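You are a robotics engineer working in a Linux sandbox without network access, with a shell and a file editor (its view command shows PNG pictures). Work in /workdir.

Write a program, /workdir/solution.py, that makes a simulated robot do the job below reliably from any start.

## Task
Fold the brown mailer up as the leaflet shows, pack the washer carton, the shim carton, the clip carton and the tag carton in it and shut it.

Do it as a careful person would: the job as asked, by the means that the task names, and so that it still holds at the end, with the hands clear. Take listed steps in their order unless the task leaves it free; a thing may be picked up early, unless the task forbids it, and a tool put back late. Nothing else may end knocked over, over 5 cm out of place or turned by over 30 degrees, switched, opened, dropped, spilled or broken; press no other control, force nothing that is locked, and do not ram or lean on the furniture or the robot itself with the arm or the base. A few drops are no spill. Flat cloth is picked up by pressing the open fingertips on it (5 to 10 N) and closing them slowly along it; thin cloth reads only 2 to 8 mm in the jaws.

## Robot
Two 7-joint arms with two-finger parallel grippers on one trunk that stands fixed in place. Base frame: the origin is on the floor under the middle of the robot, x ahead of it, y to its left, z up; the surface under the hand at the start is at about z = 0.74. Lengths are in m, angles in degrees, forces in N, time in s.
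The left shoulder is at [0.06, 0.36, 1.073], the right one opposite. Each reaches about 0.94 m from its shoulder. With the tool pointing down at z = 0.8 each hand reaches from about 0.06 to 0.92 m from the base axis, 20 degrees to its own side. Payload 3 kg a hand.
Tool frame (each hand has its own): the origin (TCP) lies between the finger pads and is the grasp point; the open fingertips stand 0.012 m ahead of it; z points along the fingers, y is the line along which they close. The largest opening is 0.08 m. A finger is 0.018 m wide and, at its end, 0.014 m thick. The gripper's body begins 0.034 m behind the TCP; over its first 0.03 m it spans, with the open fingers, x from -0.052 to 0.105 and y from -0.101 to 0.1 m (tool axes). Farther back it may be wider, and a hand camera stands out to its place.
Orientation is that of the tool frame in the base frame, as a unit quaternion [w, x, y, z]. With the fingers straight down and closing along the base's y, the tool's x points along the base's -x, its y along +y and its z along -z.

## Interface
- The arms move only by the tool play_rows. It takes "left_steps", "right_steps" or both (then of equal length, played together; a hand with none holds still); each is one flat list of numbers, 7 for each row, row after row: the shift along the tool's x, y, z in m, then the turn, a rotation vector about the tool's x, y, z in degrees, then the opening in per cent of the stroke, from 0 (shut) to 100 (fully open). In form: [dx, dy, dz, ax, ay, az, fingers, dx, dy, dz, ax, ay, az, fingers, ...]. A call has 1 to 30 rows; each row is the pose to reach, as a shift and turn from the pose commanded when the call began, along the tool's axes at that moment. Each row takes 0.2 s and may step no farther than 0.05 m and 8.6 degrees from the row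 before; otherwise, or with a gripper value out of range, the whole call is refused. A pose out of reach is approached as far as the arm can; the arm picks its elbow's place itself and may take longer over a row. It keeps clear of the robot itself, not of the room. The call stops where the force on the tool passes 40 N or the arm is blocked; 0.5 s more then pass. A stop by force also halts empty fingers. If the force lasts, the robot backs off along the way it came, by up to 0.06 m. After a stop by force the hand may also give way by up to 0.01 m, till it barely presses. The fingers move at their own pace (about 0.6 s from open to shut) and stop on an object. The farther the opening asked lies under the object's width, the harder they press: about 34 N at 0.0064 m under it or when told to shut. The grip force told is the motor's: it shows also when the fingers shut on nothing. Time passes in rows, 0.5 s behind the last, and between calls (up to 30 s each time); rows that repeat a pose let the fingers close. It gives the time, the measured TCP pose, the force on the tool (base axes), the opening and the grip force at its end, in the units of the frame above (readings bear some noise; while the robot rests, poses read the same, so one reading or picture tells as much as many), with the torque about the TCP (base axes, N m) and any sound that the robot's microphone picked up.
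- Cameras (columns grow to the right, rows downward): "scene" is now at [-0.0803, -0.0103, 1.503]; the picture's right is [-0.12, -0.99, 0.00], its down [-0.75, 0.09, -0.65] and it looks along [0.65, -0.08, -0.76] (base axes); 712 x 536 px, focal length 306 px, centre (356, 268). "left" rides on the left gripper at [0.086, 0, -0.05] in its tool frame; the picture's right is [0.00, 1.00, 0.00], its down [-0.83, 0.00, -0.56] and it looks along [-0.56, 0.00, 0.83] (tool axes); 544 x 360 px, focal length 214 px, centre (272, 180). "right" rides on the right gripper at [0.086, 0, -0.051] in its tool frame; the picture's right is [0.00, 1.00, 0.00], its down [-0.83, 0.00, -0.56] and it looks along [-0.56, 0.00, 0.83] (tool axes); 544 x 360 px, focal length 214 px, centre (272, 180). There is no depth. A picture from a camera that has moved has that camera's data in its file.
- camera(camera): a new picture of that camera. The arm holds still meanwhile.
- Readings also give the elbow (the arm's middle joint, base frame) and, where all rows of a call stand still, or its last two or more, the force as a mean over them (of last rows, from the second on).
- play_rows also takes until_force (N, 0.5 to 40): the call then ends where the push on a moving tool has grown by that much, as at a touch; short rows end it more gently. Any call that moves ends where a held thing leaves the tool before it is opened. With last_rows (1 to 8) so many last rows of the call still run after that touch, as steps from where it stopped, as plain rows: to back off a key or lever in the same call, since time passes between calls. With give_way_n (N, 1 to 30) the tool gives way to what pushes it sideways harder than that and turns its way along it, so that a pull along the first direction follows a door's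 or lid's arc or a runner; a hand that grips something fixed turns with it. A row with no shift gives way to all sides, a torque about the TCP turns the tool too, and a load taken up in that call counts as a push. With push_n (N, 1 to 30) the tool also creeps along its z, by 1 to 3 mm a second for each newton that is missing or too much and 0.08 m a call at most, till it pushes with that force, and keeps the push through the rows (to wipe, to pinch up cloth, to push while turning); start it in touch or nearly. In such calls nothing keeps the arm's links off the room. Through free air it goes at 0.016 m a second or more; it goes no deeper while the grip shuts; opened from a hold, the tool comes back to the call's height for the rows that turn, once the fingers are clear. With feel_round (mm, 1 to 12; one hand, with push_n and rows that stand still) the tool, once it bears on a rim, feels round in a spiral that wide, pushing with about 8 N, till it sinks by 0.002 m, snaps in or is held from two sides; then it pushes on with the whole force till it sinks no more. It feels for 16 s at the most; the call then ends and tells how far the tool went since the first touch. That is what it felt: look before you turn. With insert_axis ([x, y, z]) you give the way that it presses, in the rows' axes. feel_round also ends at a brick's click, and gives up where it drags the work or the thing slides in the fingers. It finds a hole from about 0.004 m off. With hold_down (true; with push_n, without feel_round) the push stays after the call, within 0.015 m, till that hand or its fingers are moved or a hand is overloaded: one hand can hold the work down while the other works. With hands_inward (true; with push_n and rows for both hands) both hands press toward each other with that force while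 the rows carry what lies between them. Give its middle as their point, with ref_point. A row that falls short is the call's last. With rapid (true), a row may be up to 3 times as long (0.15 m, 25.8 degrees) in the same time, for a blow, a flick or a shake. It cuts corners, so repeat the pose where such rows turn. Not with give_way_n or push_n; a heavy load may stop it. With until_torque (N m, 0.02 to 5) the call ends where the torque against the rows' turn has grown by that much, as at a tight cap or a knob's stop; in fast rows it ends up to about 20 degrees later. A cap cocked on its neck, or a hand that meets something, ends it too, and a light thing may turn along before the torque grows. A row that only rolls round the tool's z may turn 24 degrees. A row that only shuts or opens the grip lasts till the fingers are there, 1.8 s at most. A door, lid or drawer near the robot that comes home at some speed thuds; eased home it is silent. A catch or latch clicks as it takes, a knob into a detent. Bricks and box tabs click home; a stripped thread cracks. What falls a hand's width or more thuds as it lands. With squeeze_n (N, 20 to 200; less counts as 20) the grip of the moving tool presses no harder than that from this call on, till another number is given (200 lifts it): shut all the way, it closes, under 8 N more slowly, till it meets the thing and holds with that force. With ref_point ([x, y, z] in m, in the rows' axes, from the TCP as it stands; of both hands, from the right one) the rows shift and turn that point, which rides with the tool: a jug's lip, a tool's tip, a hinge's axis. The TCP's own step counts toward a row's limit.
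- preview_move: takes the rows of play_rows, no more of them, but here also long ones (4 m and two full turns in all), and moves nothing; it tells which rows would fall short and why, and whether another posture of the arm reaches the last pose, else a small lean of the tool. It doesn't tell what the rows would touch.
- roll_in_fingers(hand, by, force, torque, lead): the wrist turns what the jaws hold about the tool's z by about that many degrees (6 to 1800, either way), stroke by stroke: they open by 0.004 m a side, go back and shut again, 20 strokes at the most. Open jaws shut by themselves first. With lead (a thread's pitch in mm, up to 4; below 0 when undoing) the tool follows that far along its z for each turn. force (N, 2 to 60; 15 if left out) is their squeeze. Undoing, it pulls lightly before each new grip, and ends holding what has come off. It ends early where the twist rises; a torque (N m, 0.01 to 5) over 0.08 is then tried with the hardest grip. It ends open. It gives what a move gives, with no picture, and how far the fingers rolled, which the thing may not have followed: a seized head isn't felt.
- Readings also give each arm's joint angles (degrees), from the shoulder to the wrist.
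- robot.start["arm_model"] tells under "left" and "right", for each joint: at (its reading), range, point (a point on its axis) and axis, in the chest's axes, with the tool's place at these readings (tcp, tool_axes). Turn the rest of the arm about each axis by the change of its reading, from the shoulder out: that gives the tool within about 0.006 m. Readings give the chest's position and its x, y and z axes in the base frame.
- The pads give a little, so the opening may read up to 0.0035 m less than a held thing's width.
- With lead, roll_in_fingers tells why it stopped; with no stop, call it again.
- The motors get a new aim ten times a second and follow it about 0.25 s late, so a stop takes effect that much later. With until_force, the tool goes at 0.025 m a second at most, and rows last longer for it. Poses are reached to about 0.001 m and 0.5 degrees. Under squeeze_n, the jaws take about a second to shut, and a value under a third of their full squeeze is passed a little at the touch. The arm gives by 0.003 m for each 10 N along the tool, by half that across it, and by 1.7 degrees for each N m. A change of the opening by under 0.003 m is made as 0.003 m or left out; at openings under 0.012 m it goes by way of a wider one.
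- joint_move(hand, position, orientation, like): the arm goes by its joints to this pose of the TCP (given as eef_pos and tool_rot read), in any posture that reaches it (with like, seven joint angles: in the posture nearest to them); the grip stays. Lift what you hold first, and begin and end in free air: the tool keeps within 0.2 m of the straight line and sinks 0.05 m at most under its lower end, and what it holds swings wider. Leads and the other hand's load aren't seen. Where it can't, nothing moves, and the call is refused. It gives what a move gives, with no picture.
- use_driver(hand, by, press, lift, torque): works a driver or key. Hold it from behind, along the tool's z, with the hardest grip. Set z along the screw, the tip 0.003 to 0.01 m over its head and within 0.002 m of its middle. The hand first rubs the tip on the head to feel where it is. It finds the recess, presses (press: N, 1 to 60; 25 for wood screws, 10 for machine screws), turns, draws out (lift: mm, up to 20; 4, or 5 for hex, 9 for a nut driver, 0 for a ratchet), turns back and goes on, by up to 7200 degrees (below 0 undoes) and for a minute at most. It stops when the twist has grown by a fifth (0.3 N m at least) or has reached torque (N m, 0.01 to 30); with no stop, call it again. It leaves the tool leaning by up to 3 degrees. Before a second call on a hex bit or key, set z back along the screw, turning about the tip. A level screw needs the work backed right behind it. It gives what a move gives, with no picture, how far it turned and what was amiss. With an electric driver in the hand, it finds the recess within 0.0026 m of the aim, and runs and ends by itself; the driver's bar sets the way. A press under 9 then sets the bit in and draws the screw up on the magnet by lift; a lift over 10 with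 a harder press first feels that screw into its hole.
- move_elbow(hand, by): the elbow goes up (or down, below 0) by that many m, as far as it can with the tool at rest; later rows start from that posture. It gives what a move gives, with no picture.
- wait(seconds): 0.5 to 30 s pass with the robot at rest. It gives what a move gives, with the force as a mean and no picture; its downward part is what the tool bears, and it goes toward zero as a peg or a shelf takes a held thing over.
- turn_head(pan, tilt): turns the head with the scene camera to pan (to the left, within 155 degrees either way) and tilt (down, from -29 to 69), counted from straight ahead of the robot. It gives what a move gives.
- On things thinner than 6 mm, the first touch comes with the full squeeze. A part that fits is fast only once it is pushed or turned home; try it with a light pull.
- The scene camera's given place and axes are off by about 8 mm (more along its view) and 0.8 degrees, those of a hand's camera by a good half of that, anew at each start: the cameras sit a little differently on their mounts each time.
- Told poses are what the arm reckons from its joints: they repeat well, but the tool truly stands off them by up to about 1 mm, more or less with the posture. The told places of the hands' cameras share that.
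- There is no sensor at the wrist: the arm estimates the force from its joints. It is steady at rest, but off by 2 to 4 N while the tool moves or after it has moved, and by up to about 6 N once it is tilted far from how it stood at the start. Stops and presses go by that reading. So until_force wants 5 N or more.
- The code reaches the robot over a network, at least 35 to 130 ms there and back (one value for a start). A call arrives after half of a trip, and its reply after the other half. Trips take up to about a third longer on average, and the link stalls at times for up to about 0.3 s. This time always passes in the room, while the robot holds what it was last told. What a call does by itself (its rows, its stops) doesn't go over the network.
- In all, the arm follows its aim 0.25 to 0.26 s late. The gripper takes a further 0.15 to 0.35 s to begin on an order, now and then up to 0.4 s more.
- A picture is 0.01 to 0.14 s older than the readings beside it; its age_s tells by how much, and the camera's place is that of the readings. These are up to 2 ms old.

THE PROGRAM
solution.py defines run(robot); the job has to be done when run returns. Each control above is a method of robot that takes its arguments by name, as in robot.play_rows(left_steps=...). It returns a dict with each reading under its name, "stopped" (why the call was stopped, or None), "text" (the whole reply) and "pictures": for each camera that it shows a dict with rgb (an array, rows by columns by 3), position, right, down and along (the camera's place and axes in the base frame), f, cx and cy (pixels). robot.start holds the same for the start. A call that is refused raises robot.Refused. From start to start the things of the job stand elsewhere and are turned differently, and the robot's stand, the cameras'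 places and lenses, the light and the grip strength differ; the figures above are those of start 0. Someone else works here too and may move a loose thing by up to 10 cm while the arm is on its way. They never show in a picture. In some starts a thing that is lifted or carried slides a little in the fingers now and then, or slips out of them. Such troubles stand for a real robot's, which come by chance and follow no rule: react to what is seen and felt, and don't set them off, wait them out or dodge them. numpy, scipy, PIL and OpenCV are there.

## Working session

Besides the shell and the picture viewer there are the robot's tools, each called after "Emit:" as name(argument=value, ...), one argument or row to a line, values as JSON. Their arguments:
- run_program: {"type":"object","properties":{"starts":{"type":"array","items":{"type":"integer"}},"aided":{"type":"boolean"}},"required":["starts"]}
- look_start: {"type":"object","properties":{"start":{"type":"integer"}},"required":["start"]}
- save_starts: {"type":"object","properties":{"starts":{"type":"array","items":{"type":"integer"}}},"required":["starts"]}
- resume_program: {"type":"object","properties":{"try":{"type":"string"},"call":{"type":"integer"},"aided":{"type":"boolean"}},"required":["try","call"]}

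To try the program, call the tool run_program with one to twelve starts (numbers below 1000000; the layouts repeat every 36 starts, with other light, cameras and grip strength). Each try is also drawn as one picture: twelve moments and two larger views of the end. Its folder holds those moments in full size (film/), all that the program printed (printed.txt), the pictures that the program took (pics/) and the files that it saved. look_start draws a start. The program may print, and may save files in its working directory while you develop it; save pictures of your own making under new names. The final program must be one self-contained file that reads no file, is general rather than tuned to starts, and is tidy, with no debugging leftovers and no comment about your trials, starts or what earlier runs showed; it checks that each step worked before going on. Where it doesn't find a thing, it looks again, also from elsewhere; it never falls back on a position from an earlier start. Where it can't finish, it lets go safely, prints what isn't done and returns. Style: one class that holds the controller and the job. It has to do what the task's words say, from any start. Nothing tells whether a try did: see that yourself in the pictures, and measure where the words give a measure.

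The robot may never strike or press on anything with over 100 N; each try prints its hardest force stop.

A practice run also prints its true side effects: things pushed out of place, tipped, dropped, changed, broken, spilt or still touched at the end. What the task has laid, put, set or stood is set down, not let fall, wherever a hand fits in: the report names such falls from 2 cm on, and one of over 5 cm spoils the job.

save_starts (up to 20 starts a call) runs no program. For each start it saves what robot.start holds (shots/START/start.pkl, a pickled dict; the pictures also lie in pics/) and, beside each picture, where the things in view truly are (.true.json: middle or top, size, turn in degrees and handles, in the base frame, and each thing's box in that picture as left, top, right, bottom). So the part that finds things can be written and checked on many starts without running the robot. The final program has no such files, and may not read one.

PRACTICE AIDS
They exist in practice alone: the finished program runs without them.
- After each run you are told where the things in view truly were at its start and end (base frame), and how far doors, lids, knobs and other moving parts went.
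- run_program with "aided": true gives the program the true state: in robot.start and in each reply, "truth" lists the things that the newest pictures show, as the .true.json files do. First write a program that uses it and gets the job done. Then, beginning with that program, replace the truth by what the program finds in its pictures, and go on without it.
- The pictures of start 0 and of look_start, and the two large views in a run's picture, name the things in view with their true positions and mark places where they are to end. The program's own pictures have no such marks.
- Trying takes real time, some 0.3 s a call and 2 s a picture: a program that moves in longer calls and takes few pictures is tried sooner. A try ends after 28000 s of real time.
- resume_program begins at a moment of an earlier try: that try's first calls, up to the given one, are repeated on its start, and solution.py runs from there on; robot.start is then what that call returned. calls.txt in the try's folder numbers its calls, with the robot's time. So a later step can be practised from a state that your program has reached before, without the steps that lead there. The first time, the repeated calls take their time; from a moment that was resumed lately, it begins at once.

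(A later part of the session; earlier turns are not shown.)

```bash
cd /workdir && ls && cat mk.sh && wc -l src/*.py && diff -r src src_110 && echo same
```

```text
an.sh
cal1.py
cal2.py
chk.py
cm.py
dump.py
e1.py
e10.py
e11.py
e12.py
e13.py
e14.py
e15.py
e16.py
e17.py
e18.py
e19.py
e2.py
e20.py
e21.py
e22.py
e23.py
e24.py
e25.py
e26.py
e27.py
e28.py
e29.py
e3.py
e30.py
e31.py
e32.py
e4.py
e5.py
e6.py
e7.py
e8.py
e9.py
ed.py
ex.txt
final_096.py
fk1.py
kin.py
lay.png
lay.py
lg.sh
lib0.py
lint.py
lk.py
lk2.py
m1.png
m2.png
mk.sh
mont.py
off.py
ovl.py
p1.py
p2.py
p3.py
p4.py
p5.py
p6.py
p7.py
p8.py
park_sim.py
pics
r1.txt
r2.txt
r3.txt
r4.txt
r5.txt
r6.txt
res.py
runs
shots
shw.py
sm.py
sm.sh
solution.py
src
src_054
src_068
src_073
src_075
src_080
src_088
src_096
src_110
st1.py
st2.py
st3.py
start0
t1.py
t10.py
t11.py
t12.py
t13.py
t14.py
t15.py
t16.py
t17.py
t18.py
t19.py
t2.py
t20.py
t21.py
t22.py
t23.py
t3.py
t4.py
t5.py
t6.py
t7.py
t8.py
t9.py
vis.py
# sh mk.sh x0 = final build; any other xN = dev build
cd /workdir/src
if [ $1 = x0 ]; then python3 - <<'PY'
import glob,re
parts=[open(f).read().strip('\n') for f in sorted(glob.glob('[a-w]_*.py'))+['x0.py']]
s=parts[0]
for p in parts[1:]: s+=('\n\n' if p.startswith(' ') else '\n\n\n')+p
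open('../solution.py','w').write(s+'\n')
PY
else cat [a-w]_*.py | sed 's/^        if agreeing < 24/        self.bare = np.sum(blue(inside)), agreeing\n&/' | cat - z_dev.py $1.py > ../solution.py; fi
python3 -c "import ast;ast.parse(open('/workdir/solution.py').read())"
   123 src/a_head.py
   246 src/b_model.py
   158 src/c_motion.py
   121 src/d_vision.py
   144 src/e_survey.py
   270 src/f_fold.py
   214 src/g_pack.py
   142 src/h_shut.py
   205 src/i_job.py
     5 src/x0.py
    17 src/x1.py
     1 src/x2.py
    43 src/x3.py
    10 src/x4.py
   108 src/z_dev.py
  1807 total
diff -r src/x3.py src_110/x3.py
3,31c3,10
<     S={319.1: (176, {'origin': array([443.84524929,  35.87138428, 740.        ]), 'yaw': np.float64(-90.2051131750552), 'fold': {'floor': 0.0, 'front': 90, 'back': 93, 'lid': -15, 'tuck': 0.0, 'front ear-': 0.0, 'back ear-': -35.0, 'wing-': 0.0, 'side-': 0.0, 'rim-': 0.0, 'lining-': 0.0, 'front tab-': 0.0, 'back tab-': 0.0, 'front ear+': 93, 'back ear+': 90, 'wing+': 0.0, 'side+': 50.0, 'rim+': 0.0, 'lining+': 0.0, 'front tab+': 0.0, 'back tab+': 0.0}, 'hold': (-1, np.float64(-62.2068163369614), np.float64(54.38614737621374)), 'edge': np.float64(351.2767857142857), 'left': np.float64(416.0), 'bench': 35, 'free': b'eJzt2V2OpCAQB3A7PviyWY/gUTgabvZiJnMR5wY+8kBwBT8akIL6z6QzmVnqpbux+icoVGO6aWrUqFGjRo0aSPQrI6ZnPiddV77yX8Cb0rcifvu2BPilaTqEbzB+xngD8hPGa4hXAuJNi/ETxmuUlxjfY/z7R27t3j4weDdz9sSJy7e2USiqUzdebi9vKzXm5KrVYubxR7yZl/Irxm+jpkoJxRPpBL8MEL/+xXgyCJ6Kz/H6nJgsXrlXweWP9w8mr443uQ55vGkwfrp4ujR4vLr42S3GEj+evKavUJKfXs1TqzDJG3rWJXk6knwmv/I8fsH43w3GNxh/xcZr6hQEP2L8wqj3Hs+p9z7P+Tk5o7UKwItNAfgO5CXG91x+6/axpWDxttDsN0lTsyfgrbwnTkOZH608u0TNqJi/3PPGwUsmPwnbaqjBBr3P9ePOu+U3imy6z1uZ3P0leGl5yebtCFVhv+Dx7jL+yaf7vFgz+6c77zpSuJYe7zJnweZtZulWxXzhVsW9n/n8c/rw+D3YTyfefAD4fPdTNSc3hBufHwLBk0NI8+QQCF5U/ofz5rbnyfNTvEnK8+o2kjw/uk8dxAdn4PDeGfL88mzpOLzfNkD8cQI+71Y+wLdF3gSNosjPftsD5IdvzfdFPsSKfIj9X7ws8Spo7Ir8+IN4gfEtzUuMP+pdUENy/J4elii3DJP80ZmIf1D8tQnn8deDFZMXGH/90s5hO8Wfgw1ryPnfzS261/I9yK8f5KODMs1ftyo62BH88FpeYHxL8C3IiwKv7u1ZfvwU/yhd+6i9L1z7JToQ8v8AGe7KfQ==',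 'mount': {'scene': array([-2.01810236,  5.12808477, 13.49479379, -0.57684445, -0.52183676,
<         0.20192738]), 'left': array([-0.19879416,  2.81420249, -5.8455466 ,  0.22339229, -0.06639646,
<        -0.07547425]), 'right': array([-2.0864982 ,  9.14178846,  3.09755068, -0.13000104,  0.08126372,
<        -0.02616827])}, 'tint': {'scene': array([0.62777313, 0.09746862, 0.        ]), 'left': array([0.52582577, 0.08615828, 0.        ]), 'right': array([0.47076762, 0.11677923, 0.        ])}, 'cartons': {'washer': Carton(p=array([520., 368., 740.]), yaw=np.float64(-1.0658141036401503e-14), size=array([62., 36., 18.])), 'shim': Carton(p=array([656., 332., 740.]), yaw=np.float64(0.0), size=array([62., 36., 18.])), 'clip': Carton(p=array([ 744.49274639, -225.38116028,  740.        ]), yaw=np.float64(127.62758060844959), size=array([62., 36., 18.])), 'tag': Carton(p=array([ 568., -296.,  740.]), yaw=np.float64(1.5543122344752192e-15), size=array([62., 36., 18.]))}, 'slot': 0, 'sounds': '', 'locked': [], 'goal': {-1: Pose(p=array([385.06832107,  98.28901567, 795.88614738]), R=array([[ 3.57989260e-03,  9.99993592e-01,  6.12319476e-17],
<        [ 9.99993592e-01, -3.57989260e-03, -2.19205201e-19],
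<        [ 0.00000000e+00,  6.12323400e-17, -1.00000000e+00]]), gap=0.0), 1: Pose(p=array([ 375.96868504, -208.86481494,  850.81905133]), R=array([[ 0.00230111,  0.99999359,  0.00274236],
<        [ 0.64278349, -0.00357989,  0.76603953],
<        [ 0.76604444,  0.        , -0.64278761]]), gap=60)}, 'T': {'brown mailer': {'name': 'brown mailer', 'centre': [0.444, 0.037, 0.743], 'size': [0.196, 0.118, 0.003], 'yaw': -90.0, 'tilt': 2, 'foot_top_z': [0.74, 0.747]}, 'washer carton': {'name': 'washer carton', 'centre': [0.518, 0.368, 0.749], 'size': [0.062, 0.036, 0.018], 'yaw': 0.0, 'tilt': 0, 'foot_top_z': [0.74, 0.758]}, 'inside': {'name': 'brown mailer inside', 'top': [0.448, 0.037, 0.745], 'size': [0.152, 0.091], 'yaw': -90.0}, 'shim carton': {'name': 'shim carton', 'centre': [0.653, 0.333, 0.749], 'size': [0.062, 0.036, 0.018], 'yaw': 180.0, 'tilt': 0, 'foot_top_z': [0.74, 0.758]}, 'clip carton': {'name': 'clip carton', 'centre': [0.745, -0.228, 0.749], 'size': [0.062, 0.036, 0.018], 'yaw': -52.0, 'tilt': 0, 'foot_top_z': [0.74, 0.758]}, 'tag carton': {'name': 'tag carton', 'centre': [0.568, -0.293, 0.749], 'size': [0.062, 0.036, 0.018], 'yaw': -179.0, 'tilt': 0, 'foot_top_z': [0.74, 0.758]}, 'right inner wall': {'name': 'brown mailer right inner wall', 'centre': [0.445, -0.137, 0.811], 'handles': [[0.446, -0.153, 0.827]], 'moves': 'turns', 'axis': [-1.0, 0.0, 0.03], 'pivot': [0.445, -0.114, 0.789], 'now': 1.3, 'shut_open': [90.0, 0.0]}, 'right wall top': {'name': 'brown mailer right wall top', 'centre': [0.445, -0.112, 0.787], 'moves': 'turns', 'axis': [-1.0, 0.0, 0.03], 'pivot': [0.445, -0.109, 0.785], 'now': 1.3, 'shut_open': [90.0, 0.0]}, 'right outer wall': {'name': 'brown mailer right outer wall', 'centre': [0.444, -0.066, 0.775], 'moves': 'turns', 'axis': [-1.0, 0.0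, 0.03], 'pivot': [0.443, -0.062, 0.743], 'now': 83.1, 'shut_open': [90.0, 0.0]}, 'right front ear': {'name': 'brown mailer right front ear', 'centre': [0.411, -0.058, 0.775], 'handles': [[0.431, -0.058, 0.772]], 'moves': 'turns', 'axis': [0.0, 0.0, 1.0], 'pivot': [0.384, -0.058, 0.777], 'now': 89.7, 'shut_open': [90.0, 0.0]}, 'right back ear': {'name': 'brown mailer right back ear', 'centre': [0.478, -0.058, 0.773], 'handles': [[0.457, -0.058, 0.77]], 'moves': 'turns', 'axis': [-0.06, 0.0, -1.0], 'pivot': [0.504, -0.058, 0.774], 'now': 90.3, 'shut_open': [90.0, 0.0]}, 'heel block': {'name': 'heel block', 'centre': [0.648, -0.37, 0.75], 'size': [0.024, 0.036, 0.021], 'yaw': -90.0, 'tilt': 0, 'foot_top_z': [0.74, 0.761]}, 'left back ear': {'name': 'brown mailer left back ear', 'centre': [0.519, 0.154, 0.771], 'handles': [[0.529, 0.171, 0.766]], 'moves': 'turns', 'axis': [0.06, 0.0, 1.0], 'pivot': [0.505, 0.132, 0.774], 'now': -32.3, 'shut_open': [90.0, 0.0]}, 'left lid wing': {'name': 'brown mailer left lid wing', 'centre': [0.523, 0.146, 0.86], 'handles': [[0.526, 0.169, 0.871]], 'moves': 'turns', 'axis': [0.32, 0.0, 0.95], 'pivot': [0.522, 0.123, 0.857], 'now': 0.7, 'shut_open': [90.0, 0.0]}, 'left outer wall': {'name': 'brown mailer left outer wall', 'centre': [0.444, 0.167, 0.743], 'moves': 'turns', 'axis': [1.0, 0.0, -0.03], 'pivot': [0.444, 0.135, 0.743], 'now': 0.2, 'shut_open': [90.0, 0.0]}, 'left wall top': {'name': 'brown mailer left wall top', 'centre': [0.444, 0.202, 0.744], 'moves': 'turns', 'axis': [1.0, 0.0, -0.03], 'pivot': [0.444, 0.198, 0.744], 'now': -0.0, 'shut_open': [90.0, 0.0]}, 'left inner wall': {'name': 'brown mailer left inner wall', 'centre': [0.444, 0.236, 0.744], 'handles': [[0.444, 0.259, 0.744]], 'moves': 'turns', 'axis': [1.0, 0.0, -0.03],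 'pivot': [0.444, 0.205, 0.744], 'now': -0.0, 'shut_open': [90.0, 0.0]}, 'clamp strap': {'name': 'clamp strap', 'centre': [0.563, -0.4, 0.746], 'size': [0.084, 0.03, 0.012], 'yaw': -90.0, 'tilt': 0, 'foot_top_z': [0.74, 0.752]}, 'knurled nut': {'name': 'knurled nut', 'centre': [0.488, -0.365, 0.749], 'size': [0.034, 0.034, 0.018], 'yaw': -90.0, 'tilt': 0, 'foot_top_z': [0.74, 0.758]}, 'tee bolt': {'name': 'tee bolt', 'centre': [0.648, -0.435, 0.776], 'size': [0.022, 0.022, 0.072], 'yaw': -90.0, 'tilt': 0, 'foot_top_z': [0.74, 0.812]}, 'thick washer': {'name': 'thick washer', 'centre': [0.488, -0.435, 0.744], 'size': [0.026, 0.026, 0.008], 'yaw': -90.0, 'tilt': 0, 'foot_top_z': [0.74, 0.748]}, 'die holder': {'name': 'die holder', 'centre': [0.443, -0.61, 0.749], 'size': [0.084, 0.056, 0.018], 'yaw': -90.0, 'tilt': 0, 'foot_top_z': [0.74, 0.758]}, 'back wall': {'name': 'brown mailer back wall', 'centre': [0.504, 0.037, 0.773], 'moves': 'turns', 'axis': [0.0, -1.0, 0.0], 'pivot': [0.503, 0.037, 0.742], 'now': 88.4, 'shut_open': [90.0, 0.0]}, 'left front ear': {'name': 'brown mailer left front ear', 'centre': [0.385, 0.158, 0.775], 'handles': [[0.385, 0.179, 0.771]], 'moves': 'turns', 'axis': [0.0, 0.0, -1.0], 'pivot': [0.385, 0.132, 0.777], 'now': 0.0, 'shut_open': [90.0, 0.0]}, 'front wall': {'name': 'brown mailer front wall', 'centre': [0.385, 0.037, 0.776], 'moves': 'turns', 'axis': [0.0, 1.0, 0.0], 'pivot': [0.385, 0.037, 0.745], 'now': 88.0, 'shut_open': [90.0, 0.0]}, 'lid': {'name': 'brown mailer lid', 'centre': [0.522, 0.037, 0.859], 'moves': 'turns', 'axis': [0.0, -1.0, 0.0], 'pivot': [0.504, 0.037, 0.804], 'now': -15.6, 'shut_open': [90.0, 0.0]}, 'tuck flap': {'name': 'brown mailer tuck flap', 'centre': [0.707, 0.038, 0.742], 'handles': [[0.727, 0.038, 0.742]], 'moves':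 'turns', 'axis': [0.01, -1.0, 0.0], 'pivot': [0.679, 0.038, 0.742], 'now': -0.0, 'shut_open': [90.0, 0.0]}, 'right lid wing': {'name': 'brown mailer right lid wing', 'centre': [0.522, -0.074, 0.859], 'handles': [[0.526, -0.097, 0.871]], 'moves': 'turns', 'axis': [-0.32, 0.0, -0.95], 'pivot': [0.522, -0.051, 0.857], 'now': 0.2, 'shut_open': [90.0, 0.0]}}}), 509.9: (273, {'origin': array([449.00537906,  35.39196894, 740.        ]), 'yaw': np.float64(-90.18169798436897), 'fold': {'floor': 0.0, 'front': 90, 'back': 90.0, 'lid': -15, 'tuck': 0.0, 'front ear-': 90, 'back ear-': 87, 'wing-': 0.0, 'side-': 50.0, 'rim-': 0.0, 'lining-': 0.0, 'front tab-': 0.0, 'back tab-': 0.0, 'front ear+': 93, 'back ear+': 90, 'wing+': 0.0, 'side+': 90.0, 'rim+': 90.0, 'lining+': 90.0, 'front tab+': 0.0, 'back tab+': 0.0}, 'hold': (1, np.float64(66.88985206873585), np.float64(53.20147288815539)), 'edge': np.float64(351.2767857142857), 'left': np.float64(416.0), 'bench': 35, 'free': b'eJzt2V2OpCAQB3A7PviyWY/gUTgabvZiJnMR5wY+8kBwBT8akIL6z6QzmVnqpbux+icoVGO6aWrUqFGjRo0aSPQrI6ZnPiddV77yX8Cb0rcifvu2BPilaTqEbzB+xngD8hPGa4hXAuJNi/ETxmuUlxjfY/z7R27t3j4weDdz9sSJy7e2USiqUzdebi9vKzXm5KrVYubxR7yZl/Irxm+jpkoJxRPpBL8MEL/+xXgyCJ6Kz/H6nJgsXrlXweWP9w8mr443uQ55vGkwfrp4ujR4vLr42S3GEj+evKavUJKfXs1TqzDJG3rWJXk6knwmv/I8fsH43w3GNxh/xcZr6hQEP2L8wqj3Hs+p9z7P+Tk5o7UKwItNAfgO5CXG91x+6/axpWDxttDsN0lTsyfgrbwnTkOZH608u0TNqJi/3PPGwUsmPwnbaqjBBr3P9ePOu+U3imy6z1uZ3P0leGl5yebtCFVhv+Dx7jL+yaf7vFgz+6c77zpSuJYe7zJnweZtZulWxXzhVsW9n/n8c/rw+D3YTyfefAD4fPdTNSc3hBufHwLBk0NI8+QQCF5U/ofz5rbnyfNTvEnK8+o2kjw/uk8dxAdn4PDeGfL88mzpOLzfNkD8cQI+71Y+wLdF3gSNosjPftsD5IdvzfdFPsSKfIj9X7ws8Spo7Ir8+IN4gfEtzUuMP+pdUENy/J4elii3DJP80ZmIf1D8tQnn8deDFZMXGH/90s5hO8Wfgw1ryPnfzS261/I9yK8f5KODMs1ftyo62BH88FpeYHxL8C3IiwKv7u1ZfvwU/yhd+6i9L1z7JToQ8v8AGe7KfQ==',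 'mount': {'scene': array([-2.01810236,  5.12808477, 13.49479379, -0.57684445, -0.52183676,
<         0.20192738]), 'left': array([-0.19879416,  2.81420249, -5.8455466 ,  0.22339229, -0.06639646,
<        -0.07547425]), 'right': array([-2.0864982 ,  9.14178846,  3.09755068, -0.13000104,  0.08126372,
<        -0.02616827])}, 'tint': {'scene': array([0.62777313, 0.09746862, 0.        ]), 'left': array([0.52582577, 0.08615828, 0.        ]), 'right': array([0.47076762, 0.11677923, 0.        ])}, 'cartons': {'washer': Carton(p=array([520., 368., 740.]), yaw=np.float64(-1.0658141036401503e-14), size=array([62., 36., 18.])), 'shim': Carton(p=array([656., 332., 740.]), yaw=np.float64(0.0), size=array([62., 36., 18.])), 'clip': Carton(p=array([ 744.49274639, -225.38116028,  740.        ]), yaw=np.float64(127.62758060844959), size=array([62., 36., 18.])), 'tag': Carton(p=array([ 568., -296.,  740.]), yaw=np.float64(1.5543122344752192e-15), size=array([62., 36., 18.]))}, 'slot': 0, 'sounds': '', 'locked': ['front', 'back', 'side+', 'rim+'], 'goal': {-1: Pose(p=array([382.78259457, 280.58083084, 850.81905133]), R=array([[-0.00203842, -0.99999497, -0.0024293 ],
<        [-0.64278438,  0.00317122, -0.76604059],
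<        [ 0.76604444,  0.        , -0.64278761]]), gap=60), 1: Pose(p=array([389.79355311, -31.31044464, 794.70147289]), R=array([[-3.17122276e-03, -9.99994972e-01,  6.12320321e-17],
<        [-9.99994972e-01,  3.17122276e-03, -1.94181390e-19],
<        [ 0.00000000e+00, -6.12323400e-17, -1.00000000e+00]]), gap=0.0)}, 'T': {'brown mailer': {'name': 'brown mailer', 'centre': [0.45, 0.035, 0.742], 'size': [0.196, 0.118, 0.003], 'yaw': -90.0, 'tilt': 0, 'foot_top_z': [0.74, 0.745]}, 'washer carton': {'name': 'washer carton', 'centre': [0.518, 0.368, 0.749], 'size': [0.062, 0.036, 0.018], 'yaw': 0.0, 'tilt': 0, 'foot_top_z': [0.74, 0.758]}, 'inside': {'name': 'brown mailer inside', 'top': [0.454, 0.035, 0.744], 'size': [0.152, 0.091], 'yaw': -90.0}, 'shim carton': {'name': 'shim carton', 'centre': [0.653, 0.333, 0.749], 'size': [0.062, 0.036, 0.018], 'yaw': 180.0, 'tilt': 0, 'foot_top_z': [0.74, 0.758]}, 'clip carton': {'name': 'clip carton', 'centre': [0.745, -0.228, 0.749], 'size': [0.062, 0.036, 0.018], 'yaw': -52.0, 'tilt': 0, 'foot_top_z': [0.74, 0.758]}, 'tag carton': {'name': 'tag carton', 'centre': [0.568, -0.293, 0.749], 'size': [0.062, 0.036, 0.018], 'yaw': -179.0, 'tilt': 0, 'foot_top_z': [0.74, 0.758]}, 'right inner wall': {'name': 'brown mailer right inner wall', 'centre': [0.449, -0.057, 0.774], 'handles': [[0.449, -0.056, 0.751]], 'moves': 'turns', 'axis': [-1.0, 0.01, 0.01], 'pivot': [0.45, -0.058, 0.805], 'now': 89.6, 'shut_open': [90.0, 0.0]}, 'right wall top': {'name': 'brown mailer right wall top', 'centre': [0.45, -0.061, 0.805], 'moves': 'turns', 'axis': [-1.0, 0.01, 0.01], 'pivot': [0.45, -0.064, 0.805], 'now': 89.7, 'shut_open': [90.0, 0.0]}, 'right outer wall': {'name': 'brown mailer right outer wall', 'centre': [0.449, -0.064, 0.774], 'moves': 'turns',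 'axis': [-1.0, 0.01, 0.01], 'pivot': [0.449, -0.064, 0.742], 'now': 89.6, 'shut_open': [90.0, 0.0]}, 'right front ear': {'name': 'brown mailer right front ear', 'centre': [0.411, -0.059, 0.773], 'handles': [[0.431, -0.059, 0.769]], 'moves': 'turns', 'axis': [0.01, -0.01, 1.0], 'pivot': [0.385, -0.058, 0.776], 'now': 89.5, 'shut_open': [90.0, 0.0]}, 'right back ear': {'name': 'brown mailer right back ear', 'centre': [0.482, -0.061, 0.772], 'handles': [[0.461, -0.061, 0.768]], 'moves': 'turns', 'axis': [-0.01, 0.01, -1.0], 'pivot': [0.508, -0.061, 0.774], 'now': 89.5, 'shut_open': [90.0, 0.0]}, 'heel block': {'name': 'heel block', 'centre': [0.648, -0.37, 0.75], 'size': [0.024, 0.036, 0.021], 'yaw': -90.0, 'tilt': 0, 'foot_top_z': [0.74, 0.761]}, 'left back ear': {'name': 'brown mailer left back ear', 'centre': [0.483, 0.13, 0.773], 'handles': [[0.462, 0.13, 0.769]], 'moves': 'turns', 'axis': [0.01, -0.01, 1.0], 'pivot': [0.51, 0.129, 0.775], 'now': 89.1, 'shut_open': [90.0, 0.0]}, 'left lid wing': {'name': 'brown mailer left lid wing', 'centre': [0.523, 0.143, 0.861], 'handles': [[0.526, 0.166, 0.873]], 'moves': 'turns', 'axis': [0.28, -0.01, 0.96], 'pivot': [0.522, 0.12, 0.859], 'now': 0.7, 'shut_open': [90.0, 0.0]}, 'left outer wall': {'name': 'brown mailer left outer wall', 'centre': [0.45, 0.137, 0.775], 'moves': 'turns', 'axis': [1.0, -0.01, -0.01], 'pivot': [0.45, 0.133, 0.743], 'now': 83.1, 'shut_open': [90.0, 0.0]}, 'left wall top': {'name': 'brown mailer left wall top', 'centre': [0.451, 0.183, 0.787], 'moves': 'turns', 'axis': [1.0, -0.01, -0.01], 'pivot': [0.451, 0.18, 0.784], 'now': 1.3, 'shut_open': [90.0, 0.0]}, 'left inner wall': {'name': 'brown mailer left inner wall', 'centre': [0.451, 0.208, 0.811], 'handles': [[0.451, 0.225, 0.827]], 'moves': 'turns',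 'axis': [1.0, -0.01, -0.01], 'pivot': [0.451, 0.185, 0.789], 'now': 1.3, 'shut_open': [90.0, 0.0]}, 'clamp strap': {'name': 'clamp strap', 'centre': [0.563, -0.4, 0.746], 'size': [0.084, 0.03, 0.012], 'yaw': -90.0, 'tilt': 0, 'foot_top_z': [0.74, 0.752]}, 'knurled nut': {'name': 'knurled nut', 'centre': [0.488, -0.365, 0.749], 'size': [0.034, 0.034, 0.018], 'yaw': -90.0, 'tilt': 0, 'foot_top_z': [0.74, 0.758]}, 'tee bolt': {'name': 'tee bolt', 'centre': [0.648, -0.435, 0.776], 'size': [0.022, 0.022, 0.072], 'yaw': -90.0, 'tilt': 0, 'foot_top_z': [0.74, 0.812]}, 'thick washer': {'name': 'thick washer', 'centre': [0.488, -0.435, 0.744], 'size': [0.026, 0.026, 0.008], 'yaw': -90.0, 'tilt': 0, 'foot_top_z': [0.74, 0.748]}, 'die holder': {'name': 'die holder', 'centre': [0.443, -0.61, 0.749], 'size': [0.084, 0.056, 0.018], 'yaw': -90.0, 'tilt': 0, 'foot_top_z': [0.74, 0.758]}, 'back wall': {'name': 'brown mailer back wall', 'centre': [0.509, 0.034, 0.774], 'moves': 'turns', 'axis': [-0.01, -1.0, -0.01], 'pivot': [0.509, 0.034, 0.742], 'now': 89.8, 'shut_open': [90.0, 0.0]}, 'left front ear': {'name': 'brown mailer left front ear', 'centre': [0.418, 0.131, 0.773], 'handles': [[0.438, 0.131, 0.769]], 'moves': 'turns', 'axis': [0.0, 0.01, -1.0], 'pivot': [0.391, 0.13, 0.776], 'now': 87.7, 'shut_open': [90.0, 0.0]}, 'front wall': {'name': 'brown mailer front wall', 'centre': [0.391, 0.035, 0.774], 'moves': 'turns', 'axis': [0.01, 1.0, 0.01], 'pivot': [0.391, 0.035, 0.743], 'now': 89.8, 'shut_open': [90.0, 0.0]}, 'lid': {'name': 'brown mailer lid', 'centre': [0.525, 0.034, 0.86], 'moves': 'turns', 'axis': [-0.01, -1.0, -0.01], 'pivot': [0.509, 0.034, 0.805], 'now': -15.7, 'shut_open': [90.0, 0.0]}, 'tuck flap': {'name': 'brown mailer tuck flap', 'centre': [0.707, 0.038, 0.742], 'handles':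 [[0.727, 0.038, 0.742]], 'moves': 'turns', 'axis': [0.01, -1.0, 0.0], 'pivot': [0.679, 0.038, 0.742], 'now': -0.0, 'shut_open': [90.0, 0.0]}, 'right lid wing': {'name': 'brown mailer right lid wing', 'centre': [0.525, -0.077, 0.86], 'handles': [[0.528, -0.1, 0.872]], 'moves': 'turns', 'axis': [-0.28, 0.01, -0.96], 'pivot': [0.524, -0.053, 0.858], 'now': 0.1, 'shut_open': [90.0, 0.0]}}}), 312.4: (162, {'origin': array([498.17858108,  29.24303821, 740.        ]), 'yaw': np.float64(-89.76366819393819), 'fold': {'floor': 0.0, 'front': 90, 'back': 90, 'lid': -15, 'tuck': 0.0, 'front ear-': 0.0, 'back ear-': -35.0, 'wing-': 0.0, 'side-': 0.0, 'rim-': 0.0, 'lining-': 0.0, 'front tab-': 0.0, 'back tab-': 0.0, 'front ear+': 90, 'back ear+': 90, 'wing+': 0.0, 'side+': 50.0, 'rim+': 0.0, 'lining+': 0.0, 'front tab+': 0.0, 'back tab+': 0.0}, 'hold': (-1, np.float64(-59.213756706515134), np.float64(53.19193764636291)), 'edge': np.float64(401.2497444848027), 'left': np.float64(412.0), 'bench': 30, 'free': b'eJzt17FugzAQAFBHDCxV8wn+jW58mi11yNhfctUfQeoPeGRA0Jo4iQ/77DupNCTyLQnny5OBnA1C1KhRo0aNGjVq1NhfzIQYbuVHSr2ufOXvwGtx4PBWCMngJ8HjDY8fmLx+YP6dx1vJ4w/b8g2TVzz+wx11S/qLwC9H7TmNTSq6tS55mrEeg/x4PlmreqyFIe+jHWm8D6vMlvxvO7L4ecTuGMZLFj81PN4i5ftekHn8pxHiTZJ56z7yfRXyU3lWId/73yoab/1nO39T+NfLF7c2EHhz5bXv9Sz/EvLYGQS84PHXIM4+5CWHx2yMx6PyD8+feLztyry+8RNhvQ95ynofzJ6ynVzDKQzePQJsyEse70p1V+YvS+Bv6UDYDJcSP20K7w7HszsQlrRj4GpF463nsT1lNfvJr30aKY+vfX4Lja99tjzmcz2b4tWueOw/g/HdrvjHvvY7u7Uu8AfBiF8C7a00j/dW5f+J73n8GD9qZnkTn0aOT7zTZ3kdn3aBX3dNiV93TY63IppOlhdxfYlfHhxMS+YFfFsp82GGxIepHN+HqbbITyDV8fjm3vwIUrLImzB1eHIejpV5MLYxnyJyYykCjhUJOGZB6sl52IVlvgepNsPLBK9w/sTi/Z5A5tUct0mG96s77MK/449JvkP5OcU3JX5Fofxlu4dUxP8AjfsNnw==', 'mount': {'scene': array([ 1.11870394,  4.95247466,  9.6818187 , -0.01545842,  0.06182732,
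< truncated lines 163-185 >
...l top', 'centre': [0.475, -0.177, 0.741], 'moves': 'turns', 'axis': [-1.0, -0.04, 0.0], 'pivot': [0.475, -0.173, 0.741], 'now': 0.0, 'shut_open': [90.0, 0.0]}, 'right lid wing': {'name': 'brown mailer right lid wing', 'centre': [0.653, -0.115, 0.741], 'handles': [[0.666, -0.137, 0.741]], 'moves': 'turns', 'axis': [-1.0, -0.04, 0.0], 'pivot': [0.65, -0.092, 0.741], 'now': 0.0, 'shut_open': [90.0, 0.0]}, 'thick washer': {'name': 'thick washer', 'centre': [0.488, -0.485, 0.744], 'size': [0.026, 0.026, 0.008], 'yaw': -90.0, 'tilt': 0, 'foot_top_z': [0.74, 0.748]}, 'right outer wall': {'name': 'brown mailer right outer wall', 'centre': [0.474, -0.142, 0.741], 'moves': 'turns', 'axis': [-1.0, -0.04, 0.0], 'pivot': [0.472, -0.11, 0.741], 'now': -0.0, 'shut_open': [90.0, 0.0]}, 'left inner wall': {'name': 'brown mailer left inner wall', 'centre': [0.461, 0.187, 0.741], 'handles': [[0.46, 0.21, 0.741]], 'moves': 'turns', 'axis': [1.0, 0.04, 0.0], 'pivot': [0.462, 0.156, 0.741], 'now': 0.0, 'shut_open': [90.0, 0.0]}, 'die holder': {'name': 'die holder', 'centre': [0.443, -0.66, 0.749], 'size': [0.084, 0.056, 0.018], 'yaw': -90.0, 'tilt': 0, 'foot_top_z': [0.74, 0.758]}, 'left wall top': {'name': 'brown mailer left wall top', 'centre': [0.462, 0.153, 0.741], 'moves': 'turns', 'axis': [1.0, 0.04, 0.0], 'pivot': [0.462, 0.149, 0.741], 'now': 0.0, 'shut_open': [90.0, 0.0]}, 'left outer wall': {'name': 'brown mailer left outer wall', 'centre': [0.463, 0.118, 0.741], 'moves': 'turns', 'axis': [1.0, 0.04, 0.0], 'pivot': [0.465, 0.086, 0.741], 'now': -0.0, 'shut_open': [90.0, 0.0]}, 'front wall': {'name': 'brown mailer front wall', 'centre': [0.378, -0.016, 0.741], 'moves': 'turns', 'axis': [-0.04, 1.0, 0.0], 'pivot': [0.41, -0.015, 0.741], 'now': 0.0, 'shut_open':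 [90.0, 0.0]}, 'left front ear': {'name': 'brown mailer left front ear', 'centre': [0.375, 0.105, 0.741], 'handles': [[0.378, 0.126, 0.741]], 'moves': 'turns', 'axis': [1.0, 0.04, 0.0], 'pivot': [0.374, 0.079, 0.741], 'now': -0.0, 'shut_open': [90.0, 0.0]}, 'back wall': {'name': 'brown mailer back wall', 'centre': [0.559, -0.009, 0.741], 'moves': 'turns', 'axis': [0.04, -1.0, 0.0], 'pivot': [0.527, -0.01, 0.741], 'now': -0.0, 'shut_open': [90.0, 0.0]}, 'left back ear': {'name': 'brown mailer left back ear', 'centre': [0.553, 0.112, 0.741], 'handles': [[0.548, 0.133, 0.741]], 'moves': 'turns', 'axis': [1.0, 0.04, 0.0], 'pivot': [0.556, 0.086, 0.741], 'now': 0.0, 'shut_open': [90.0, 0.0]}, 'right front ear': {'name': 'brown mailer right front ear', 'centre': [0.384, -0.137, 0.741], 'handles': [[0.389, -0.157, 0.741]], 'moves': 'turns', 'axis': [-1.0, -0.04, 0.0], 'pivot': [0.381, -0.111, 0.741], 'now': -0.0, 'shut_open': [90.0, 0.0]}, 'lid': {'name': 'brown mailer lid', 'centre': [0.648, -0.005, 0.741], 'moves': 'turns', 'axis': [0.04, -1.0, 0.0], 'pivot': [0.59, -0.007, 0.741], 'now': -0.0, 'shut_open': [90.0, 0.0]}, 'left lid wing': {'name': 'brown mailer left lid wing', 'centre': [0.644, 0.105, 0.741], 'handles': [[0.655, 0.128, 0.741]], 'moves': 'turns', 'axis': [1.0, 0.04, 0.0], 'pivot': [0.643, 0.082, 0.741], 'now': 0.0, 'shut_open': [90.0, 0.0]}, 'tuck flap': {'name': 'brown mailer tuck flap', 'centre': [0.733, -0.002, 0.741], 'handles': [[0.753, -0.001, 0.741]], 'moves': 'turns', 'axis': [0.04, -1.0, 0.0], 'pivot': [0.705, -0.003, 0.741], 'now': -0.0, 'shut_open': [90.0, 0.0]}}})}
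35,42c14,22
<     side=min(HAND,key=lambda h:self.measured(h).p[2]+(1000 if self.hold and h==self.hold[0] else 0))
<     self.goal={h:shifted(self.measured(h),gap=13 if h==side else 0) for h in HAND}
<     self.verbose=('main',); self.sounds=''
<     g=self.goal[side]; w0=self.local(g.p+g.R@TIP)[2]
<     for w in (20,18,16,14,12,11,10,9):
<         self.move({side:shifted(g,(w-w0)*Z)},step=2,dwell=3)
<         if self.sounds.count('click')>=2 or self.force(side)[2]>33: break
<     self.move({side:g},step=3,dwell=2)
---
>     self.goal={h:shifted(self.measured(h),gap=0) for h in HAND}
>     g=dict(self.goal)
>     def at(h): return {s:shifted(g[s],(TABLE+12+h-g[s].p[2])*Z) for s in HAND}
>     for name,step,opt in (('0.6',0.6,{}),('0.3',0.3,{}),('0.15',0.15,{}),('0.6u',0.6,{'until_force':6}),('0.3u',0.3,{'until_force':6}),('0.6',0.6,{}),('0.3',0.3,{}),('0.15',0.15,{})):
>         self.move(at(2.5),step=2,dwell=1)
>         try:
>             r=self.move(at(-2),step=step,dwell=2,**opt); self.note('ok %s %s'%(name,r),LEFT,RIGHT)
>         except Setback as e: self.note('STOP '+name,LEFT,RIGHT)
>     self.move(at(20),step=5)
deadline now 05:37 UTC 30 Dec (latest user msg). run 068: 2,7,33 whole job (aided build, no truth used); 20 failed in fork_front
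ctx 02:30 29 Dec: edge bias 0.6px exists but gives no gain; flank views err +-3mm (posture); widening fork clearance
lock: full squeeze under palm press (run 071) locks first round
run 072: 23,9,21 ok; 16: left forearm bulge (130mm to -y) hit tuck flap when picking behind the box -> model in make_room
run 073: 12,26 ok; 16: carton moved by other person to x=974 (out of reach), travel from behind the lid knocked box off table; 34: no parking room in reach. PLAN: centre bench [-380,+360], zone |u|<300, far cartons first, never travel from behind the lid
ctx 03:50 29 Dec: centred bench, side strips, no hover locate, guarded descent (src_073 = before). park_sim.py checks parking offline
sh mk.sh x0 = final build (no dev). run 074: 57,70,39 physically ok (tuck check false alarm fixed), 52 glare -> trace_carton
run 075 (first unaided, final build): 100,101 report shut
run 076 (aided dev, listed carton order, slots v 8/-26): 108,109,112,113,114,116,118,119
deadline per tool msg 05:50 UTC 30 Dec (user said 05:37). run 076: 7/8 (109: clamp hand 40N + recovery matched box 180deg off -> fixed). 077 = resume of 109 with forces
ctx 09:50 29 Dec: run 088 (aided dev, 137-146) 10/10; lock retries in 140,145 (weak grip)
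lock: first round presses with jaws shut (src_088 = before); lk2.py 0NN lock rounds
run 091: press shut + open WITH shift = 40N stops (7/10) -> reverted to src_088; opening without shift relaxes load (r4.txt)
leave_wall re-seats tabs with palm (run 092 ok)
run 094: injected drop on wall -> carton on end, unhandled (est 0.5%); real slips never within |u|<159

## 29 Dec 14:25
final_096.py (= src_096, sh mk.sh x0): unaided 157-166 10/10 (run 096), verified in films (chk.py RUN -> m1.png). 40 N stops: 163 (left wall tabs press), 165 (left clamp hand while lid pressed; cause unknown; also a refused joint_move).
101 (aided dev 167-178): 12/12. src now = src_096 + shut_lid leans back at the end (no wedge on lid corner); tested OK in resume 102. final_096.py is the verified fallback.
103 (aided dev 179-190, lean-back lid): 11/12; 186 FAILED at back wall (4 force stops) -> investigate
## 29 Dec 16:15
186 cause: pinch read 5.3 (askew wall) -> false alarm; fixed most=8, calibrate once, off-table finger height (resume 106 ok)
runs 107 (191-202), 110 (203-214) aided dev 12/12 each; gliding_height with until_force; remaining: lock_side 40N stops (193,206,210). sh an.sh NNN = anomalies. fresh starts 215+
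```

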